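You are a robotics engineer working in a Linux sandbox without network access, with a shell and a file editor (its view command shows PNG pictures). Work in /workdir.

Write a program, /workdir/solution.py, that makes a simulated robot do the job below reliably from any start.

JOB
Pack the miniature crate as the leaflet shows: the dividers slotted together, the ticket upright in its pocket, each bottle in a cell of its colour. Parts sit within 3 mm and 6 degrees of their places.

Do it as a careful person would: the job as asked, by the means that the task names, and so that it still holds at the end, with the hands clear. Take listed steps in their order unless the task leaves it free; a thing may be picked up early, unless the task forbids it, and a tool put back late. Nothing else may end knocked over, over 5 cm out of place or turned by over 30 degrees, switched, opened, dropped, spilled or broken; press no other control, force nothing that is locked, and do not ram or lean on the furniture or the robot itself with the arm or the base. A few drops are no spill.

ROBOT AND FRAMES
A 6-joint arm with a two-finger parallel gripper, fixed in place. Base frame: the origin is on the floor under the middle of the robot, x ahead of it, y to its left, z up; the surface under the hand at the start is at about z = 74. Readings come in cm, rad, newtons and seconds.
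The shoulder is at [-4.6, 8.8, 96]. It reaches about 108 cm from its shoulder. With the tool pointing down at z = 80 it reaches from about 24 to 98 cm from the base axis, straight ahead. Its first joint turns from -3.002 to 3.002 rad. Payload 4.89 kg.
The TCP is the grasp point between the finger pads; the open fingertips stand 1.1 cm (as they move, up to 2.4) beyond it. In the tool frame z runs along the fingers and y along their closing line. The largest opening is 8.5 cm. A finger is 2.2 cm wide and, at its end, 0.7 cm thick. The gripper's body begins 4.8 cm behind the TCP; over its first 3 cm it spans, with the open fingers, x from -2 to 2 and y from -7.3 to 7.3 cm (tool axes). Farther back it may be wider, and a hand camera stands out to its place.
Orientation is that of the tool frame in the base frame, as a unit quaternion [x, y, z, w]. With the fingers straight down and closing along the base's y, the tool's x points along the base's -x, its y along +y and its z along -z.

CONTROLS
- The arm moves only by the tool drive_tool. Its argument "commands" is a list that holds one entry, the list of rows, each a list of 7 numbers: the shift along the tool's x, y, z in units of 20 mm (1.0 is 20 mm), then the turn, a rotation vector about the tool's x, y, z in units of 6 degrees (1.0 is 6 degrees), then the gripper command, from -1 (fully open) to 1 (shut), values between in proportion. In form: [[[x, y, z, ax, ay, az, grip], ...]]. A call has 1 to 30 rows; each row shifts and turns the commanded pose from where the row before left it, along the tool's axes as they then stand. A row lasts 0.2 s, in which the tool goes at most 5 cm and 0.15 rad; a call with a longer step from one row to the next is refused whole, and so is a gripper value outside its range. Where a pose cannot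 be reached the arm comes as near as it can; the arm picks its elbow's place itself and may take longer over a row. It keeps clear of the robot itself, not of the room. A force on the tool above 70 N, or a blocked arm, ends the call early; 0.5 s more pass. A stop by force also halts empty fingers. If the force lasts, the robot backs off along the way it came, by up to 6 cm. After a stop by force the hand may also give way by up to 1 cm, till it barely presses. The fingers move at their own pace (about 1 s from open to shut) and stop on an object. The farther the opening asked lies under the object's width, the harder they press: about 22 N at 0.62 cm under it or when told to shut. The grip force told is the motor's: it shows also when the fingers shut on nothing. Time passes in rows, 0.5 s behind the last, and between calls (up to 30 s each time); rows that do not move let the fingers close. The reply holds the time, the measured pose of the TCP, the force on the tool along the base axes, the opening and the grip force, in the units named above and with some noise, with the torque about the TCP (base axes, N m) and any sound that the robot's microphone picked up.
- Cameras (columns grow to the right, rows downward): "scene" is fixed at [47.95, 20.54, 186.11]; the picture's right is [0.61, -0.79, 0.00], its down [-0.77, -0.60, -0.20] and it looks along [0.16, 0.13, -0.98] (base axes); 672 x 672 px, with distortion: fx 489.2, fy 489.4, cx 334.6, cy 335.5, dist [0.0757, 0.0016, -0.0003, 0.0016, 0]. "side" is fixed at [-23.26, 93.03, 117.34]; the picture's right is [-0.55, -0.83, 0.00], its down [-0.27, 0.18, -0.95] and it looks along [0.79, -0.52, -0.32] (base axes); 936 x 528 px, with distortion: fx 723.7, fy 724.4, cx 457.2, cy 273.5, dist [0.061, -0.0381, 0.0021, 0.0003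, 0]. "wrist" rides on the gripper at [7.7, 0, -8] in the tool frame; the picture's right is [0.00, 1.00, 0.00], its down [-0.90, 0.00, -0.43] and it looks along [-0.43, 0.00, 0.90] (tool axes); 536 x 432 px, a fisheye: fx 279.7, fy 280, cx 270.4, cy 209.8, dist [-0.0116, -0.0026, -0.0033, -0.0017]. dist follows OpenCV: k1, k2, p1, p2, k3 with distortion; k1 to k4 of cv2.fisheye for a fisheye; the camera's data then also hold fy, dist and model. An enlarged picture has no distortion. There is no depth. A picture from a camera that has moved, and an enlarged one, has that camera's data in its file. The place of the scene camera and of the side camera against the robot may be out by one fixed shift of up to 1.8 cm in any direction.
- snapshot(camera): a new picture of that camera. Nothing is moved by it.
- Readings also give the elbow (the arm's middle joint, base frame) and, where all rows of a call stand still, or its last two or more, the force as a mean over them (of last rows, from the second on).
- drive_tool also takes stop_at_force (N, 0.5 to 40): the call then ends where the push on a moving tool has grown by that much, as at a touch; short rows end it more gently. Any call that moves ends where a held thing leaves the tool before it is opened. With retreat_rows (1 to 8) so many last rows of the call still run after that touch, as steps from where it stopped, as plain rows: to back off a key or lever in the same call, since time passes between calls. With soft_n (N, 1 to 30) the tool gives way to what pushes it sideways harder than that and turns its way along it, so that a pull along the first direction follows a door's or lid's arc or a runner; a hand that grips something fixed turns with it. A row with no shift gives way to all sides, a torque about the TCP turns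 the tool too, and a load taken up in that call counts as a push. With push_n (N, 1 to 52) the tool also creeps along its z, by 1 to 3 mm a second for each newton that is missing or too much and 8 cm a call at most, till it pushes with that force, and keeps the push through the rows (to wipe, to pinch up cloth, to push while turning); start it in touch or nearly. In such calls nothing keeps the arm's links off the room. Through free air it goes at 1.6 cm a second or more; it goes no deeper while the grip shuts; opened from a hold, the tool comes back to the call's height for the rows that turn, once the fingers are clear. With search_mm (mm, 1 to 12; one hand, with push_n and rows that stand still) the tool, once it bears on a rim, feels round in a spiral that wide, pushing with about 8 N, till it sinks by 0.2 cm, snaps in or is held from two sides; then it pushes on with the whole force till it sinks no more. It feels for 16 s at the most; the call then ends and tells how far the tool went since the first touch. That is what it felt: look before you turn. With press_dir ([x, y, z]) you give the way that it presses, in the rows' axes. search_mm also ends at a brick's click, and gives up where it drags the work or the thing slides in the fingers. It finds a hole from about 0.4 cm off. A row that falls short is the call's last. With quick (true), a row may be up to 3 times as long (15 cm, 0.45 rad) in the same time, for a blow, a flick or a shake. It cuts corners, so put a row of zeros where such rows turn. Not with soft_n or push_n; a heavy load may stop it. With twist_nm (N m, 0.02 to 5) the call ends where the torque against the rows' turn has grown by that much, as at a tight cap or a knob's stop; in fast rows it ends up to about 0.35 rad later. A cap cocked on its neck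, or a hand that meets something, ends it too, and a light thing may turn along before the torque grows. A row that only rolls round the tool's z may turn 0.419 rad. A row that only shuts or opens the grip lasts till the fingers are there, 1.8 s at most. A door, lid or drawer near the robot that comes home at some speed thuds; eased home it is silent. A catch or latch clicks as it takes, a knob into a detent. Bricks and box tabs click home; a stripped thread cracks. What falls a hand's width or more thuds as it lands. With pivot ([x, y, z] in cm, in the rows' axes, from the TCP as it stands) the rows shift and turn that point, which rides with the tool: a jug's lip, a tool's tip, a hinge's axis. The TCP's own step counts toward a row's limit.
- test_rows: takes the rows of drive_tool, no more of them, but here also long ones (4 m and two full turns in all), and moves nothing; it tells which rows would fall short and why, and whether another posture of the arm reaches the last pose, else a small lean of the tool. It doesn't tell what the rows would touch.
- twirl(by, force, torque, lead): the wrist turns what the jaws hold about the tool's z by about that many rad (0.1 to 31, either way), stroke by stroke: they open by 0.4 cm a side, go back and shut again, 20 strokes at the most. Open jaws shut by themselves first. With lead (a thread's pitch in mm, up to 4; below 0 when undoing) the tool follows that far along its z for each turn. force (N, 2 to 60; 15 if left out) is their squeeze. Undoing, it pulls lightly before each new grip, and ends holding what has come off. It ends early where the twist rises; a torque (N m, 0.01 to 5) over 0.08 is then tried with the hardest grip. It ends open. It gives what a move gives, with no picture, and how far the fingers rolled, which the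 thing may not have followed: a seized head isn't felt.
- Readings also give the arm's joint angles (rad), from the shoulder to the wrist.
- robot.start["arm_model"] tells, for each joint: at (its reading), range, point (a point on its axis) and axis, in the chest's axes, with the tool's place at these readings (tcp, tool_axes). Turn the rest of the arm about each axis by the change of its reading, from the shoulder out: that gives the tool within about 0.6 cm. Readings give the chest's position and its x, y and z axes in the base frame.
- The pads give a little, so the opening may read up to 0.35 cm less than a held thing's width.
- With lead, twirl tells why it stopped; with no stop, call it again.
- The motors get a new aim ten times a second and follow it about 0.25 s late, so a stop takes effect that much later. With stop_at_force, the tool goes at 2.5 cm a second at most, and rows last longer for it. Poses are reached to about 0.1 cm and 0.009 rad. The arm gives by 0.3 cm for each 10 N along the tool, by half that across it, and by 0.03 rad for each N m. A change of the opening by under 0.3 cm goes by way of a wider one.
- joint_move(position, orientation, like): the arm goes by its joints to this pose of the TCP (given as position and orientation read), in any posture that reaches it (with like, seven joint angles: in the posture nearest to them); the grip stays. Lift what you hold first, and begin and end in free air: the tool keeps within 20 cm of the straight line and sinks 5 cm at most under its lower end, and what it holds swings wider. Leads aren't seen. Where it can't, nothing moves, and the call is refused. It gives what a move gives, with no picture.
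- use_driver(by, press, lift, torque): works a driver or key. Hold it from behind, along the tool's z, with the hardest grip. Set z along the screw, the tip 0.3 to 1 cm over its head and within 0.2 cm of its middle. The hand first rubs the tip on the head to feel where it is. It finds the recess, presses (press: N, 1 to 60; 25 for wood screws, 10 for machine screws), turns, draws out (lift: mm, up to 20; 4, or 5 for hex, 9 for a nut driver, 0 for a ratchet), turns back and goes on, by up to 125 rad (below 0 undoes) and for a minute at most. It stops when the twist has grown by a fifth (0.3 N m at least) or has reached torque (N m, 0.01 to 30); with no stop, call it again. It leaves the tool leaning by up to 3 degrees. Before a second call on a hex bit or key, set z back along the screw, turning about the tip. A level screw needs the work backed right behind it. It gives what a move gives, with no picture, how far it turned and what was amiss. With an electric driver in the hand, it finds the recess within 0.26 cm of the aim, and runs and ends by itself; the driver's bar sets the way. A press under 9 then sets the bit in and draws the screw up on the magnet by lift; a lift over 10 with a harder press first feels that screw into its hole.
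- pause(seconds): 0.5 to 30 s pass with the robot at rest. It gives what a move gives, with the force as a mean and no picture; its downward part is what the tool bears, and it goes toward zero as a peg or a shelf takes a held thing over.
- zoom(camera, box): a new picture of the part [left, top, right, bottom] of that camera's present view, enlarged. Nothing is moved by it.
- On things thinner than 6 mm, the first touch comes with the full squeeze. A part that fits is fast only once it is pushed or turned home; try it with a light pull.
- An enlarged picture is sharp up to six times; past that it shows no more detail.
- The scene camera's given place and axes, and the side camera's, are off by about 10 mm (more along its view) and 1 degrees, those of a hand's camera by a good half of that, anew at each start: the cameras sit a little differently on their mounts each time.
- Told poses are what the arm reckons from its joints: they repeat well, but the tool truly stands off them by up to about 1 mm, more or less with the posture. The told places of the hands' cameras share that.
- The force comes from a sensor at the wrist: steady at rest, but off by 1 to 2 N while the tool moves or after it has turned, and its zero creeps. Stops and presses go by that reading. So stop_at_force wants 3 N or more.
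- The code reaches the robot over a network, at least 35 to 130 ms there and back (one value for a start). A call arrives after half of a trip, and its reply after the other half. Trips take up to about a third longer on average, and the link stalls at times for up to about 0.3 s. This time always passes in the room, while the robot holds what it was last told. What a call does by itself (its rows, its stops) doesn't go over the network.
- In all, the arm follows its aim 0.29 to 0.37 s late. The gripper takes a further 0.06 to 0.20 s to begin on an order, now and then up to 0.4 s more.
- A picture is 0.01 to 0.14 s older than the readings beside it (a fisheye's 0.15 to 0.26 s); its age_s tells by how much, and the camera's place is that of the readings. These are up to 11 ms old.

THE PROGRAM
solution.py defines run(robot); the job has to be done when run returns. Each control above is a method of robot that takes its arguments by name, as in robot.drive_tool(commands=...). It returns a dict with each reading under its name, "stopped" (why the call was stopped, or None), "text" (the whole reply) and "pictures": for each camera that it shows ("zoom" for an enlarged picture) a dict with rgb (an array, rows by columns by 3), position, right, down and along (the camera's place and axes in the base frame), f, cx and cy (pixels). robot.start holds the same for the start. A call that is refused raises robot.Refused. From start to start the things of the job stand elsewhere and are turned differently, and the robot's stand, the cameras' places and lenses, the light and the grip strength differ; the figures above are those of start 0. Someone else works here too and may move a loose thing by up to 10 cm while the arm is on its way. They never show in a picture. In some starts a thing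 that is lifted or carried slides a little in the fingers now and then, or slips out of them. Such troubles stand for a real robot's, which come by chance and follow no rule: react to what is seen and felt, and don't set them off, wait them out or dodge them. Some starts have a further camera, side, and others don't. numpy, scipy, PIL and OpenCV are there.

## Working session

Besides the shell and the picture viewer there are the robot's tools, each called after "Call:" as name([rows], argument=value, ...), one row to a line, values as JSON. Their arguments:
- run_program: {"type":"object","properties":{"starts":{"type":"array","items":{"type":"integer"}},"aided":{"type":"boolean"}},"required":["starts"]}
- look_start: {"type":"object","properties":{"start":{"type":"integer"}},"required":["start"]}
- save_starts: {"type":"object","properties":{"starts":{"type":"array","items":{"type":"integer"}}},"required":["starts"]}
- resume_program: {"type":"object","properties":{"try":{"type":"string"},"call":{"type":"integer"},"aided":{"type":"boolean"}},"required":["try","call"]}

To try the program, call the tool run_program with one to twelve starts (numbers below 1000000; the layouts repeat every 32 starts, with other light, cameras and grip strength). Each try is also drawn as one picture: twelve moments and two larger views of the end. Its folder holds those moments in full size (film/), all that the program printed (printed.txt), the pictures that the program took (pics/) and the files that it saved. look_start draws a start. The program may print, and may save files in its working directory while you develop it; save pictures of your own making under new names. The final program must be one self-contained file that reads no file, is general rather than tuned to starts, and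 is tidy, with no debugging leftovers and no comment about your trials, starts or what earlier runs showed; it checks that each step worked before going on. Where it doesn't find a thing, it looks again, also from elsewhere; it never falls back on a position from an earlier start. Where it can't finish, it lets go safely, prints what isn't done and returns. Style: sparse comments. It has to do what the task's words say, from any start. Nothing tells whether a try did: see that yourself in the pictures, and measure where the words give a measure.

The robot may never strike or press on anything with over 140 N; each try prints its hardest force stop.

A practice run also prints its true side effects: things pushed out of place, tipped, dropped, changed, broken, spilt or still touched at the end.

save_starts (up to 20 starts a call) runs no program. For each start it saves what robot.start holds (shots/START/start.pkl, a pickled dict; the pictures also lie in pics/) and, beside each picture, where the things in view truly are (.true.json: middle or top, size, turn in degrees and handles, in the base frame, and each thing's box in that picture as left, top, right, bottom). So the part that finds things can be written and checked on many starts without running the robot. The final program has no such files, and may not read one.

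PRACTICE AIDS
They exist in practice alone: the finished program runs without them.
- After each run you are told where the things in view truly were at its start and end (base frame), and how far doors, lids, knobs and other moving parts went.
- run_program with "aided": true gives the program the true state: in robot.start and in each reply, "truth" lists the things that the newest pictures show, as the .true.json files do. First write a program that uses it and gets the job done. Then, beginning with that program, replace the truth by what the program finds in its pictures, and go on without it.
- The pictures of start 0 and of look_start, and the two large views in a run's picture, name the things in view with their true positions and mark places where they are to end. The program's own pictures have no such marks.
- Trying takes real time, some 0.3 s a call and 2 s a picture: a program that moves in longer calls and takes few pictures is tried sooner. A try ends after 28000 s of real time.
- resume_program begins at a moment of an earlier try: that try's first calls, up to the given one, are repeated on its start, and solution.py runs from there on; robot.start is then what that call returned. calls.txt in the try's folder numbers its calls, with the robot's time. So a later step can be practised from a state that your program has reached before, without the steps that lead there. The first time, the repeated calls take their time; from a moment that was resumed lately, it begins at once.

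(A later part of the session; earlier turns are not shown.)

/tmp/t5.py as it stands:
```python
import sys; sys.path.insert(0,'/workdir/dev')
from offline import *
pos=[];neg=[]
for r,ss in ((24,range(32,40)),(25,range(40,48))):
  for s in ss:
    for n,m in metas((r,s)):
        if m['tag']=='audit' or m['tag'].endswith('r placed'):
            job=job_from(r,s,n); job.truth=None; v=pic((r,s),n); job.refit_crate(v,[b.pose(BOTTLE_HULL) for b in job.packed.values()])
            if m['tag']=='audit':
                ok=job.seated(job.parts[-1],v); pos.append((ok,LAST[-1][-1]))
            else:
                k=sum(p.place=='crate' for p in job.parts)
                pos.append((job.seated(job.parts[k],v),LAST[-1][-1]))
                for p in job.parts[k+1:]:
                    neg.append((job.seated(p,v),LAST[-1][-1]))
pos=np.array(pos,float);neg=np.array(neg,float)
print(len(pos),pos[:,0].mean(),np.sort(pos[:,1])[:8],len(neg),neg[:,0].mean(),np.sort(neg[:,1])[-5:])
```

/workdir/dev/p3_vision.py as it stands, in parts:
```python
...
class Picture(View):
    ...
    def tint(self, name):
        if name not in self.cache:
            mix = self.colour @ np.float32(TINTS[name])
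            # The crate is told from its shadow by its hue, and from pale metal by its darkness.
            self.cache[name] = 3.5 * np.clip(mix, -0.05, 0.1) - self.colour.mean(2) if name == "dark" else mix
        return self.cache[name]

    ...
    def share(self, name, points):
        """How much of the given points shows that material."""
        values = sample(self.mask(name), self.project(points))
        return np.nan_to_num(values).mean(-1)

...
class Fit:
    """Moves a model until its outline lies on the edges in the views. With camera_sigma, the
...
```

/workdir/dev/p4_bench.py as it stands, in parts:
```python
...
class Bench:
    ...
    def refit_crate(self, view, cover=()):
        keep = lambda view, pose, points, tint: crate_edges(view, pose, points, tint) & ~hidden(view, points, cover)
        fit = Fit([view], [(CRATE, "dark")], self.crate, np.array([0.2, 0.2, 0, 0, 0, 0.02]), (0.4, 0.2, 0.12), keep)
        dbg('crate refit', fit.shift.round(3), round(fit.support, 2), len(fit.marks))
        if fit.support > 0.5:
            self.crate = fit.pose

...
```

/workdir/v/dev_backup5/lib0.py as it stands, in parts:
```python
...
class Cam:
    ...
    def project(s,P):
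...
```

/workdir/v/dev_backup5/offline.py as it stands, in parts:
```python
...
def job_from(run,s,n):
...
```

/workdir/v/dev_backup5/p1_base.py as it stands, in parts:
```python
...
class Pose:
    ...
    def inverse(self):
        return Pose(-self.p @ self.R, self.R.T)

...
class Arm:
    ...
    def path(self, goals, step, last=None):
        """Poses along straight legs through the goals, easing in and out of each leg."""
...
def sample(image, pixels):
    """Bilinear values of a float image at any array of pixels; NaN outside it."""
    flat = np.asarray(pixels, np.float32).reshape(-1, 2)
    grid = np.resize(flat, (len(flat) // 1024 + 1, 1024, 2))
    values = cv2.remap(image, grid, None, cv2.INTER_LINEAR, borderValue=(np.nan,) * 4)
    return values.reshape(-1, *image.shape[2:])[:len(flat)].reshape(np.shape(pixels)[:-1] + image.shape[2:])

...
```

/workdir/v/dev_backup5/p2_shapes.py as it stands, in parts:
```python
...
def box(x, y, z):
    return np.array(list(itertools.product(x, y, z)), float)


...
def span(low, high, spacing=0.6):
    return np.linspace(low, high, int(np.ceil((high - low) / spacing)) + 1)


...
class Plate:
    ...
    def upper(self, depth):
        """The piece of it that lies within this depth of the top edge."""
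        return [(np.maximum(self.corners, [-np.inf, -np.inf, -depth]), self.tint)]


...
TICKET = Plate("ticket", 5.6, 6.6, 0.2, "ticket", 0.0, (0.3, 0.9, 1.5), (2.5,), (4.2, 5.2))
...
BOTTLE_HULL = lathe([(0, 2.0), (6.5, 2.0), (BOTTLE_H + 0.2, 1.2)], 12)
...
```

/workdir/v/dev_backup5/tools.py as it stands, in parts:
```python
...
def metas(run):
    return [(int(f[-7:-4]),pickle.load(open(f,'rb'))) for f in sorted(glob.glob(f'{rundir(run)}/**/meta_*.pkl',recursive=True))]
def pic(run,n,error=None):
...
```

```bash
cd /workdir/runs; awk '/NOTE regrip 1.37/{f=1} f{print}' 026_start15/log.txt | cut -c1-235 | sed -e 's/stopped in row [0-9]*: the force on the tool changed by as much as was as[a-z ]*/TOUCH /' -e 's/miss \[[^]]*\] \[[^]]*\]//' | grep -v '^route' | head -64 | cut -c1-190
```

```text
NOTE regrip 1.37
plan ticket [1.55 0.   0.27] lean 0.0 tilt [0. 0. 0.]
fingers 0.65 -> 0.56 0.1 F [-0.3  0.4  0.2 -4.  -8.   0. ] t 444.7  
move [28.44 48.43 80.87]  F [  2.9   2.4  30.2 -74.   22.    4. ] w 0.52 0.1 t 446.8   
fingers 0 -> 0.16 30.8 F [  2.2   1.8  30.5 -64.   20.    2. ] t 448.1   HELD round red miniature [-0.56  3.06  3.16] tilt 6 z [73.9, 84.1]
move [36.43 57.99 93.67]  F [ -0.6   0.2   0.1  -2.  -13.    0. ] w 0.16 30.6 t 452.1    HELD batch ticket [ 1.47 -0.    4.84] tilt 0 z [84.7, 91.3]
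  pic 42 wrist ticket check call 239
held ticket [-0.152  0.045 -0.025  0.006  0.     0.003] 1.0
    truth batch ticket [37.3, 56.8, 88.0] off [-0.11  0.22 -1.24] yaw 135.0 tilt 0
crate refit [0.004 0.005 0.    0.    0.    0.   ] 0.93 138
move [34.42 55.18 89.42]  F [-0.3  0.5  0.3 -5.  -3.  -1. ] w 0.16 30.0 t 454.4    HELD batch ticket [1.41 0.08 4.81] tilt 0 z [81.0, 87.7]
move [34.42 55.18 85.92]  F [-0.3 -0.2  0.5  2.  -5.   0. ] w 0.16 29.3 t 458.0  4  HELD batch ticket [1.48 0.01 4.82] tilt 1 z [77.7, 84.3]
move [34.6  55.36 85.92]  F [ -0.7  -0.3   0.2   4.  -10.   -1. ] w 0.16 29.2 t 459.3    HELD batch ticket [1.44 0.06 4.84] tilt 1 z [77.7, 84.3]
move [34.6  55.36 84.82]  F [ 0.9 -0.2  0.3  2.  11.   1. ] w 0.16 29.3 t 460.9 TOUCH 3  HELD batch ticket [1.43 0.1  4.85] ti
move [34.6  55.36 86.05]  F [ 0.3 -0.3 -0.5  4.   7.  -1. ] w 0.16 29.8 t 462.5    HELD batch ticket [1.44 0.08 4.85] tilt 1 z [77.9, 84.5]
move [34.6  55.36 85.91]  F [ 0.5  0.  -0.5 -3.   5.   0. ] w 0.16 30.2 t 463.8    HELD batch ticket [1.44 0.06 4.85] tilt 1 z [77.7, 84.3]
   feel 3.64 [0. 0. 0.] [ 0.1 -0.4 -0. ] 6.8 [-0.01  0.05  3.58]
move [34.6  55.36 85.77]  F [ 0.4 -0.  -0.3 -2.   5.  -1. ] w 0.16 29.6 t 465.2    HELD batch ticket [1.45 0.06 4.86] tilt 0 z [77.6, 84.2]
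   feel 3.5 [0. 0. 0.] [ 0.1 -0.2  0.2] 4.3 [-0.01  0.01  3.49]
move [34.6  55.36 85.63]  F [ 0.2  0.1 -0.3  0.   5.  -2. ] w 0.16 30.2 t 466.5    HELD batch ticket [1.46 0.06 4.85] tilt 0 z [77.5, 84.1]
   feel 3.36 [0. 0. 0.] [0.3 0.  0.1] 3.3 [-0.01  0.01  3.38]
move [34.6  55.36 85.49]  F [ 0.2  0.1  0.  -2.   1.  -1. ] w 0.16 29.9 t 467.9    HELD batch ticket [1.49 0.01 4.85] tilt 0 z [77.4, 84.0]
   feel 3.22 [0. 0. 0.] [ 0.2 -0.1  0.4] 5.6 [ 0.09 -0.01  3.28]
move [34.6  55.36 85.35]  F [-0.5 -0.6  3.8  1.  10.   0. ] w 0.16 29.9 t 469.2    HELD batch ticket [1.44 0.04 4.79] tilt 1 z [77.3, 84.0]
   feel 3.08 [0. 0. 0.] [0.2 0.9 4. ] -10.5 [-0.04 -0.07  3.22]
move [34.6  55.36 85.77]  F [ 0.4 -0.2 -0.7  3.   7.   0. ] w 0.16 29.9 t 470.4    HELD batch ticket [1.39 0.03 4.83] tilt 1 z [77.6, 84.2]
move [34.69 55.27 85.77]  F [ 0.1 -0.6 -0.6  6.   4.  -1. ] w 0.16 29.8 t 471.5    HELD batch ticket [1.44 0.02 4.85] tilt 1 z [77.6, 84.2]
move [34.69 55.27 85.63]  F [ 0.4 -0.2 -0.2  2.   5.   0. ] w 0.16 30.1 t 472.9    HELD batch ticket [ 1.43 -0.01  4.84] tilt 1 z [77.5, 84.1]
   feel 3.36 [-0.13  0.    0.  ] [-0.2  0.1  0.1] -3.5 [-0.12  0.03  3.37]
move [34.69 55.27 85.49]  F [ 0.4 -0.2  2.2  7.  11.   0. ] w 0.16 29.8 t 474.2    HELD batch ticket [1.42 0.01 4.83] tilt 0 z [77.4, 84.0]
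   feel 3.22 [-0.13  0.    0.  ] [-0.1  0.1  2.5] -14.5 [-0.09  0.01  3.26]
move [34.69 55.27 85.81]  F [ 0.8 -0.2 -0.2  2.  10.   0. ] w 0.16 29.8 t 475.4    HELD batch ticket [ 1.39 -0.01  4.82] tilt 0 z [77.6, 84.2]
move [34.51 55.45 85.81]  F [ 0.5 -0.2  0.   4.   7.  -2. ] w 0.16 30.3 t 476.5    HELD batch ticket [1.44 0.09 4.86] tilt 0 z [77.6, 84.2]
move [34.51 55.45 85.67]  F [ 0.4 -0.   0.  -1.   5.   0. ] w 0.16 29.7 t 477.9    HELD batch ticket [1.43 0.05 4.87] tilt 0 z [77.5, 84.1]
   feel 3.4 [0.13 0.   0.  ] [ 0.  -0.1  0.3] 0.3 [0.15 0.03 3.4 ]
move [34.51 55.45 85.53]  F [ 0.2 -0.  -0.1 -5.   7.   0. ] w 0.16 29.9 t 479.2    HELD batch ticket [1.41 0.01 4.83] tilt 1 z [77.4, 84.0]
   feel 3.26 [0.13 0.   0.  ] [0.1 0.  0.1] 2.5 [ 0.08 -0.05  3.26]
move [34.51 55.45 85.39]  F [ 0.6 -0.3  2.4  0.   8.   0. ] w 0.16 29.9 t 480.5    HELD batch ticket [1.39 0.03 4.83] tilt 1 z [77.3, 84.0]
   feel 3.12 [0.13 0.   0.  ] [-0.4 -0.   2.5] -9.6 [0.13 0.01 3.26]
move [34.51 55.45 85.81]  F [ 0.2  0.  -0.3  0.   4.  -2. ] w 0.16 29.9 t 481.7    HELD batch ticket [ 1.39 -0.01  4.81] tilt 1 z [77.6, 84.3]
move [34.79 55.18 85.81]  F [ 0.2  0.  -0.5 -2.   3.  -1. ] w 0.16 29.9 t 482.8    HELD batch ticket [1.46 0.01 4.81] tilt 1 z [77.6, 84.3]
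move [34.79 55.18 85.67]  F [0.  0.2 0.1 0.  1.  1. ] w 0.16 29.7 t 484.1    HELD batch ticket [ 1.42 -0.05  4.82] tilt 0 z [77.5, 84.1]
   feel 3.4 [-0.26  0.    0.  ] [0.3 0.  0.2] 4.0 [-0.32 -0.03  3.35]
move [34.79 55.18 85.53]  F [ 0.5  0.2  0.   0.   5.  -1. ] w 0.16 30.4 t 485.6    HELD batch ticket [ 1.46 -0.    4.83] tilt 0 z [77.4, 84.0]
   feel 3.26 [-0.26  0.    0.  ] [-0.1 -0.3  0.1] -2.1 [-0.28  0.06  3.26]
move [34.79 55.18 85.39]  F [ 0.1 -0.4  0.1  2.   0.  -1. ] w 0.16 30.1 t 486.9    HELD batch ticket [1.38 0.04 4.82] tilt 0 z [77.3, 83.9]
   feel 3.12 [-0.26  0.    0.  ] [-0.2  0.5  0.1] -0.4 [-0.21 -0.09  3.16]
move [34.79 55.18 85.25]  F [ 0.3 -0.3 -0.   4.   3.   0. ] w 0.16 30.3 t 488.2    HELD batch ticket [1.43 0.02 4.85] tilt 1 z [77.1, 83.7]
   feel 2.98 [-0.26  0.    0.  ] [-0.2  0.1  0. ] -3.8 [-0.27  0.03  2.98]
move [34.79 55.18 85.11]  F [ 0.2 -0.2  0.1  3.   1.   0. ] w 0.16 30.1 t 489.5    HELD batch ticket [1.48 0.04 4.84] tilt 0 z [77.0, 83.6]
   feel 2.84 [-0.26  0.    0.  ] [0.  0.  0.1] 0.2 [-0.26  0.02  2.87]
move [34.79 55.18 84.97]  F [ 0.3  0.1 -0.1  3.  -1.   0. ] w 0.16 29.8 t 490.9    HELD batch ticket [1.38 0.01 4.85] tilt 0 z [76.8, 83.4]
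   feel 2.7 [-0.26  0.    0.  ] [ 0.2 -0.2 -0.1] 2.8 [-0.27  0.01  2.69]
move [34.79 55.18 84.83]  F [ 0.4 -0.  -0.1  1.   7.  -1. ] w 0.16 30.0 t 492.2    HELD batch ticket [ 1.38 -0.02  4.85] tilt 0 z [76.7, 83.3]
   feel 2.56 [-0.26  0.    0.  ] [-0.  -0.2 -0.1] -3.4 [-0.27  0.04  2.59]
move [34.79 55.18 84.69]  F [0.1 0.1 0.2 1.  2.  0. ] w 0.16 30.1 t 493.5    HELD batch ticket [ 1.39 -0.01  4.86] tilt 0 z [76.5, 83.1]
   feel 2.42 [-0.26  0.    0.  ] [0.2 0.1 0.3] 2.5 [-0.26  0.04  2.4 ]
move [34.79 55.18 84.55]  F [ 0.4 -0.2  0.1  3.   6.  -1. ] w 0.16 30.0 t 494.9    HELD batch ticket [1.44 0.07 4.84] tilt 1 z [76.3, 83.0]
   feel 2.28 [-0.26  0.    0.  ] [-0.3 -0.   0. ] -5.2 [-0.26 -0.07  2.27]
move [34.79 55.18 84.41]  F [ 0.6  0.  -0.1 -3.  10.   0. ] w 0.16 30.2 t 496.2    HELD batch ticket [1.41 0.04 4.83] tilt 1 z [76.2, 82.9]
   feel 2.14 [-0.26  0.    0.  ] [-0.1 -0.3 -0.1] -1.8 [-0.22  0.03  2.16]
move [34.79 55.18 84.27]  F [ 0.4 -0.   0.   3.   5.  -1. ] w 0.16 30.0 t 497.8    HELD batch ticket [1.4  0.   4.82] tilt 1 z [76.1, 82.7]
   feel 2.0 [-0.26  0.    0.  ] [-0. -0.  0.] -1.4 [-0.25  0.02  1.95]
move [34.79 55.18 84.13]  F [ 0.4 -0.1 -0.1 -1.   5.   1. ] w 0.16 30.4 t 499.1    HELD batch ticket [1.45 0.07 4.81] tilt 0 z [76.0, 82.6]
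```

```bash
cd /workdir/runs; for d in 02[4-6]_*; do echo -n "${d##*start}:$(grep -m1 'bottles seen' $d/log.txt | awk '{print $3}') "; done; echo; cd /workdir/dev; sed -i 's/^print(len(pos).*//' /tmp/t5.py; python3 - <<'EOF'
import sys; sys.path.insert(0,'/workdir/dev')
from offline import *
for r,s in ((24,32),(25,41),(25,43),(24,35)):
    for n,m in metas((r,s)):
        if m['tag']=='audit':
            v=pic((r,s),n); job=job_from(r,s,n); job.truth=None; job.refit_crate(v,[b.pose(BOTTLE_HULL) for b in job.packed.values()])
            seat=job.crate*job.parts[-1].seat; plate=TICKET
            fit = Fit([v], plate.upper(0.5), seat, np.array([0.1, 0.15, 0.3, 0, 0.04, 0.01]), (0.4, 0.2, 0.1), lambda view, pose, points, tint: (pose.inverse()(points)[:, 2] > -0.1))
            P=fit.pose(box(span(-2.5,2.5),(0,),(0,))); c=np.log(sample(v.colour,v.project(P))+0.025).mean(0)
            print(s,n,fit.shift[:3].round(2),'g %.2f warm %.2f cool %.2f'%(c[1],c[0]-c[1],c[2]-c[1]),[round(float(v.share(k,P)),2) for k in ('ticket','gold')],'tint',sample(v.tint('ticket'),v.project(P)).mean().round(2))
EOF
```

```text
32:12 33:12 34:12 35:12 36:11 37:12 38:12 39:12 40:11 41:11 42:12 43:11 44:12 45:12 46:9 47:9 10:12 11:12 12:10 13:12 14:10 15:10 6:12 8:12 
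32 56 [-0.02 -0.    0.07] g 0.61 warm -0.02 cool -0.11 [0.0, 1.0] tint 0.23
32 57 [-0.02 -0.03 -0.03] g 0.49 warm -0.00 cool -0.22 [0.12, 0.94] tint 0.33
32 58 [-0.02 -0.02  0.06] g 0.35 warm 0.01 cool -0.37 [0.71, 0.0] tint 0.42
41 71 [ 0.03  0.04 -0.  ] g 0.39 warm -0.01 cool -0.14 [0.0, 0.4] tint 0.22
41 72 [0.04 0.06 0.03] g 0.36 warm 0.02 cool -0.29 [0.28, 0.16] tint 0.33
41 73 [ 0.02  0.05 -0.06] g 0.31 warm 0.03 cool -0.40 [0.95, 0.0] tint 0.4
43 65 [0.08 0.02 0.1 ] g 0.55 warm -0.04 cool -0.13 [0.0, 1.0] tint 0.3
43 66 [0.06 0.02 0.09] g 0.51 warm -0.01 cool -0.25 [0.09, 1.0] tint 0.4
43 67 [ 0.06 -0.03 -0.04] g 0.44 warm 0.02 cool -0.37 [0.95, 0.92] tint 0.45
35 67 [-0.06  0.02  0.04] g 0.40 warm -0.03 cool -0.13 [0.0, 0.61] tint 0.24
35 68 [-0.02 -0.01 -0.06] g 0.36 warm 0.00 cool -0.29 [0.24, 0.24] tint 0.35
35 69 [-0.06  0.01  0.  ] g 0.30 warm 0.01 cool -0.36 [0.76, 0.0] tint 0.4
```

```bash
cd /workdir/dev; wc -l p*.py; cat build.py; cat p1_base.py
```

```text
  336 p1_base.py
  106 p2_shapes.py
  441 p3_vision.py
  261 p4_bench.py
  484 p5_job.py
  242 p6_job.py
   19 phantoms.py
 1889 total
import sys,re
src=''.join(open(f'/workdir/dev/{f}.py').read() for f in ('p1_base','p2_shapes','p3_vision','p4_bench','p5_job','p6_job'))
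if 'final' in sys.argv:
    src=re.sub(r'(?ms)^ *#D\n.*?^ *#E\n','',src)
    src=re.sub(r'(?m)^ *(dbg\(|self\.tag = |self\.log_truth\().*\n','',src)
    src=re.sub(r'\n{4,}','\n\n\n',src)
    src=re.sub(r'\n\n\n(    +\S)',r'\n\n\1',src)
open('/workdir/solution.py','w').write(src)
compile(src,'solution.py','exec')
print(len(src.splitlines()),'lines')
"""Packs the miniature crate: dividers, ticket, then twelve bottles, as the leaflet shows.

Lengths are in cm, angles in rad. A tool pose is a position and a rotation matrix in the base frame.
"""
import contextlib
import copy
import itertools

import cv2
import numpy as np
from scipy.spatial.distance import cdist
from scipy.spatial.transform import Rotation

TABLE = 74.0
UP = np.array([0.0, 0.0, 1.0])
TOOL_DOWN = np.diag([-1.0, 1.0, -1.0])
FULL_OPEN = 8.5
HAND_HEIGHT, CARRY_HEIGHT = TABLE + 11.3, TABLE + 12.8
HAND_CAMERA = np.array([7.7, 0.0, -8.0])


class Trouble(Exception):
    """A step that cannot be finished."""


class Mishap(Exception):
    """An attempt that went wrong and is worth making again."""


class Blocked(Mishap):
    """A place that the hand cannot get to."""


class Slipped(Mishap):
    """The held thing has left the fingers."""


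def rot(vector):
    return cv2.Rodrigues(np.asarray(vector, float))[0]


def turn_of(matrix):
    return Rotation.from_matrix(matrix).as_rotvec()


def wrap(angle, period=2 * np.pi):
    return (angle + period / 2) % period - period / 2


def unit(v):
    v = np.asarray(v, float)
    return v / (np.linalg.norm(v, axis=-1, keepdims=True) + 1e-12)


def heading(angle):
    return np.array([np.cos(angle), np.sin(angle), 0.0])


def bearing(v):
    return float(np.arctan2(v[1], v[0]))


def at_height(p, z):
    return np.array([p[0], p[1], z], float)


def flat_distance(a, b):
    return float(np.hypot(a[0] - b[0], a[1] - b[1]))


def tool(yaw, lean=0.0):
    """Fingers down, the hand camera looking towards yaw; a positive lean points the fingers that way too."""
    return rot(yaw * UP) @ TOOL_DOWN @ rot([0.0, -lean, 0.0])


class Pose:
    def __init__(self, p, R=None):
        self.p = np.array(p, float)
        self.R = np.eye(3) if R is None else np.array(R, float)

    def __call__(self, points):
        return np.asarray(points, float) @ self.R.T + self.p

    def __mul__(self, other):
        return Pose(self(other.p), self.R @ other.R)

    def inverse(self):
        return Pose(-self.p @ self.R, self.R.T)

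    def shifted(self, by):
        return Pose(self.p + by, self.R)

    def at(self, z):
        return Pose(at_height(self.p, z), self.R)

    def nudged(self, x):
        return self * Pose(x[:3], rot(x[3:6]))

    @property
    def yaw(self):
        return bearing(self.R[:, 0])


def standing(x, y, z, yaw):
    return Pose([x, y, z], rot(yaw * UP))


class Kinematics:
    """Closed-form joint angles of the arm, elbow up, to tell what is in reach."""

    def __init__(self, start):
        model = start["arm_model"]
        point, axis = np.array(model["point"]), np.array(model["axis"])
        chest = np.array(start["chest position"])
        self.foot = chest + point[0]
        normal = unit(axis[1])
        planar = lambda v: np.linalg.norm(v - (v @ normal) * normal)
        self.upper, self.fore = planar(point[3] - point[1]), planar(point[4] - point[3])
        wrist = point[5] + axis[5] * ((point[6] - point[5]) @ axis[5])
        self.side = (wrist - point[0]) @ normal
        self.knuckle = planar(wrist - point[4])
        self.hand = np.linalg.norm(np.array(model["tcp"]) - wrist)
        self.roll_limit = min(abs(np.array(model["range"][6])))

    def wrist(self, pose):
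        """The first joint, the wrist's centre as seen from that joint, and the axes of the two joints before it."""
        wrist = pose.p - self.hand * pose.R[:, 2] - self.foot
        swing = bearing(wrist) - np.arcsin(min(1.0, self.side / max(np.hypot(*wrist[:2]), 1e-6)))
        normal = heading(swing + np.pi / 2)
        return swing, wrist, normal, unit(np.cross(normal, pose.R[:, 2]))

    def wrist_clearance(self, pose, obstacles):
        _, wrist, normal, link = self.wrist(pose)
        corner = wrist + self.knuckle * link
        balls = self.foot + np.r_[np.linspace(wrist - 2 * link, corner, 4), np.linspace(corner + 2 * normal, corner - 15 * normal, 5)]
        return min(cdist(balls, obstacles).min(initial=np.inf), balls[:, 2].min() - TABLE) - 5.0

    def solve(self, pose):
        """Returns the first joint, the wrist roll and the reach to spare."""
        swing, wrist, normal, link = self.wrist(pose)
        inner = wrist + self.knuckle * link - self.side * normal
        roll = np.arctan2(-link @ pose.R[:, 1], link @ pose.R[:, 0])
        span = np.linalg.norm(inner)
        return swing, roll, min(self.upper + self.fore - span, span - 22.0)

    def reaches(self, *poses, spare=1.0):
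        for pose in poses:
            _, roll, left = self.solve(pose)
            if left < spare or abs(roll) > self.roll_limit - 0.08:
                return False
        return True

    def eased(self, pose):
        """The pose itself, or tilted outwards about the TCP just enough to come within reach."""
        axis = np.cross(unit(at_height(pose.p - self.foot, 0)), UP)
        for angle in np.arange(0, 0.9, 0.04):
            tilted = Pose(pose.p, rot(angle * axis) @ pose.R)
            if self.solve(tilted)[2] >= 1.2:
                return tilted
        return pose

    def split(self, pose):
        """An orientation as a tilt and a yaw, the yaw unwrapped as the wrist has to turn."""
        axis = np.cross(-UP, pose.R[:, 2])
        tilt = unit(axis) * np.arctan2(np.linalg.norm(axis), -pose.R[2, 2])
        yaw = bearing(-(rot(-tilt) @ pose.R)[:, 0])
        swing, roll, _ = self.solve(pose)
        return np.r_[tilt[:2], swing - roll + wrap(yaw - swing + roll)]


class Arm:
    """Absolute moves on top of drive_tool's relative rows."""

    def __init__(self, robot):
        self.robot = robot
        self.kin = Kinematics(robot.start)
        self.opening = FULL_OPEN
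        self.least_width = None
        self.note(robot.start)
        self.aim = self.pose

    def note(self, reply):
        self.reply = reply
        self.pose = Pose(reply["position"], Rotation.from_quat(reply["orientation"]).as_matrix())
        self.width = reply["width"]
        self.wrench = np.r_[reply.get("mean force", reply["wrist_force"]), np.array(reply["wrist_torque"]) * 100]
        return reply["stopped"]

    def drive(self, rows, **options):
        grip = float(np.clip(1 - 2 * self.opening / FULL_OPEN, -1, 1))
        try:
            return self.note(self.robot.drive_tool(commands=[[[*map(float, row), grip] for row in rows]], **options))
        except self.robot.Refused as refusal:
            return f"the move was refused ({refusal})"

    def path(self, goals, step, last=None):
        """Poses along straight legs through the goals, easing in and out of each leg."""
        poses, last = [], last or self.aim
        for goal in goals:
            a, b = self.kin.split(last), self.kin.split(goal)
            length = max(np.linalg.norm(goal.p - last.p) / step, np.linalg.norm(b - a) / 0.135)
            ramp = [0.3, 0.7] if length > 2 and step > 0.6 else []
            body = length - 2 * sum(ramp)
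            count = int(max(1, np.ceil(body)))
            shares = np.array(ramp + [body / count + 1e-9] * count + ramp[::-1])
            for s in np.cumsum(shares) / shares.sum():
                c = a + s * (b - a)
                poses.append(Pose(last.p + s * (goal.p - last.p), rot([c[0], c[1], 0.0]) @ tool(c[2])))
            last = goal
        return poses

    def move(self, *goals, step=4.0, rest=0, touch=None, push=None, free=True):
        """Returns whether a touch of that many newtons ended the move; push is a force to keep up on the way."""
        poses = self.path(goals, step)
        poses += poses[-1:] * rest
        for part in np.array_split(np.arange(len(poses)), int(np.ceil(len(poses) / 30))):
            rows, begin = [], self.aim
            for i in part:
                delta = self.aim.inverse() * poses[i]
                rows.append(np.r_[delta.p / 2, turn_of(delta.R) / np.radians(6)].round(6))
                self.aim = poses[i]
            stopped = self.drive(rows, **({"stop_at_force": touch} if touch else {"push_n": push} if push else {}))
            miss = self.aim.inverse() * self.pose
            dbg('move', np.round(self.aim.p, 2), 'miss', np.round(self.pose.p - self.aim.p, 2), np.round(turn_of(miss.R), 3), 'F', self.wrench.round(1), 'w', self.width, self.reply['finger_force'], 't', self.reply['clock'], (stopped or '')[:70], touch or '', extra(self.reply))
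            touched = bool(stopped) and "row's line" in stopped
            astray = np.linalg.norm(miss.p) > 1.5 or np.linalg.norm(turn_of(miss.R)) > 0.08
            if touched:
                way = unit(self.aim.p - begin.p)
                self.aim = self.aim.shifted(way * (way @ (self.pose.p - self.aim.p)))
            elif stopped or astray or push:
                self.aim = self.pose
            if self.least_width and (self.width < self.least_width or "left the tool" in (stopped or "")):
                self.least_width = None
                raise Slipped("it slipped out of the fingers")
            if touched:
                return True
            if stopped or astray:
                raise Mishap(stopped or "the arm fell short")
        if free and not touch:
            self.trust_reading()
        return False

    def trust_reading(self):
        """In free air the reading tells where the commanded pose has drifted to."""
        miss = self.aim.inverse() * self.pose
        self.aim = self.aim.nudged(np.r_[0.7 * miss.p, 0.5 * turn_of(miss.R)])

    def fingers(self, opening):
        self.opening, self.least_width = opening, None
        self.drive([np.zeros(6)])
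        dbg('fingers', opening, '->', self.width, self.reply['finger_force'], 'F', self.wrench.round(1), 't', self.reply['clock'], self.reply['stopped'] or '', extra(self.reply))
        return self.width


class View:
    """A picture with its camera."""

    def __init__(self, picture):
        self.rgb = picture["rgb"]
        axes = np.array([picture["right"], picture["down"], picture["along"]], float).T
        self.told = Pose(picture["position"], Rotation.from_matrix(axes).as_matrix())
        self.pose = self.told
        self.f = np.array([picture["f"], picture.get("fy", picture["f"])], float)
        self.c = np.array([picture["cx"], picture["cy"]], float)
        self.dist = np.array(picture.get("dist", np.zeros(5)), float)
        self.fisheye = picture.get("model") == "fisheye"

    def corrected(self, error):
        view = copy.copy(self)
        view.pose = self.told.nudged(error)
        return view

    def project(self, points):
        q = (np.asarray(points, float) - self.pose.p) @ self.pose.R
        k = self.dist
        if self.fisheye:
            r = np.hypot(q[..., 0], q[..., 1]) + 1e-9
            t = np.arctan2(r, q[..., 2])
            t2 = t * t
            xy = q[..., :2] * (t * (1 + t2 * (k[0] + t2 * (k[1] + t2 * (k[2] + t2 * k[3])))) / r)[..., None]
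        else:
            xy = q[..., :2] / np.maximum(q[..., 2:], 1e-3)
            if k.any():
                x, y = xy[..., 0], xy[..., 1]
                r2 = np.minimum(x * x + y * y, 1.5)
                gain = 1 + r2 * (k[0] + r2 * (k[1] + r2 * k[4]))
                xy = np.stack([x * gain + 2 * k[2] * x * y + k[3] * (r2 + 2 * x * x),
                               y * gain + k[2] * (r2 + 2 * y * y) + 2 * k[3] * x * y], -1)
        return xy * self.f + self.c

    def rays(self, pixels):
        pixels = np.asarray(pixels, float).reshape(-1, 1, 2)
        K = np.array([[self.f[0], 0, self.c[0]], [0, self.f[1], self.c[1]], [0, 0, 1]])
        if self.fisheye:
            xy = cv2.fisheye.undistortPoints(pixels, K, self.dist[:4])
        else:
            xy = cv2.undistortPoints(pixels, K, self.dist)
        return unit(np.c_[xy.reshape(-1, 2), np.ones(len(pixels))] @ self.pose.R.T)

    def on_plane(self, pixels, z):
        rays = self.rays(pixels)
        return self.pose.p + rays * ((z - self.pose.p[2]) / rays[:, 2])[:, None]

    def sees(self, points, border=2):
        pixels = self.project(points)
        size = np.array(self.rgb.shape[1::-1])
        inside = ((pixels >= border) & (pixels <= size - 1 - border)).all(-1)
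        if self.fisheye:
            inside &= np.linalg.norm(pixels - self.c, axis=-1) < 0.52 * size[0]
        return inside & ((np.asarray(points, float) - self.pose.p) @ self.pose.R[:, 2] > 0.5)


def sample(image, pixels):
    """Bilinear values of a float image at any array of pixels; NaN outside it."""
    flat = np.asarray(pixels, np.float32).reshape(-1, 2)
    grid = np.resize(flat, (len(flat) // 1024 + 1, 1024, 2))
    values = cv2.remap(image, grid, None, cv2.INTER_LINEAR, borderValue=(np.nan,) * 4)
    return values.reshape(-1, *image.shape[2:])[:len(flat)].reshape(np.shape(pixels)[:-1] + image.shape[2:])

#D
LOG = []
def dbg(*a):
    if not LOG: LOG.append(open('log.txt', 'w'))
    print(*a, file=LOG[0], flush=True)

def extra(reply):
    known = ('clock', 'position', 'orientation', 'wrist_', 'width', 'finger_force', 'joint', 'elbow', 'chest', 'mean force', 'stopped')
    out = ' | '.join(l for l in reply['text'].split('\n') if not l.startswith(known))
    things = reply.get('truth')
    things = things.get('things') if isinstance(things, dict) else things
    if things and reply['finger_force'] > 5:
        t = min(things, key=lambda t: np.linalg.norm(np.array(t['centre']) - reply['position']))
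        R = Rotation.from_quat(reply['orientation']).as_matrix()
        out += ' HELD %s %s tilt %s z %s' % (t['name'], np.round((np.array(t['centre']) - reply['position']) @ R, 2), t['tilt'], t['foot_top_z'])
    return out
#E
```

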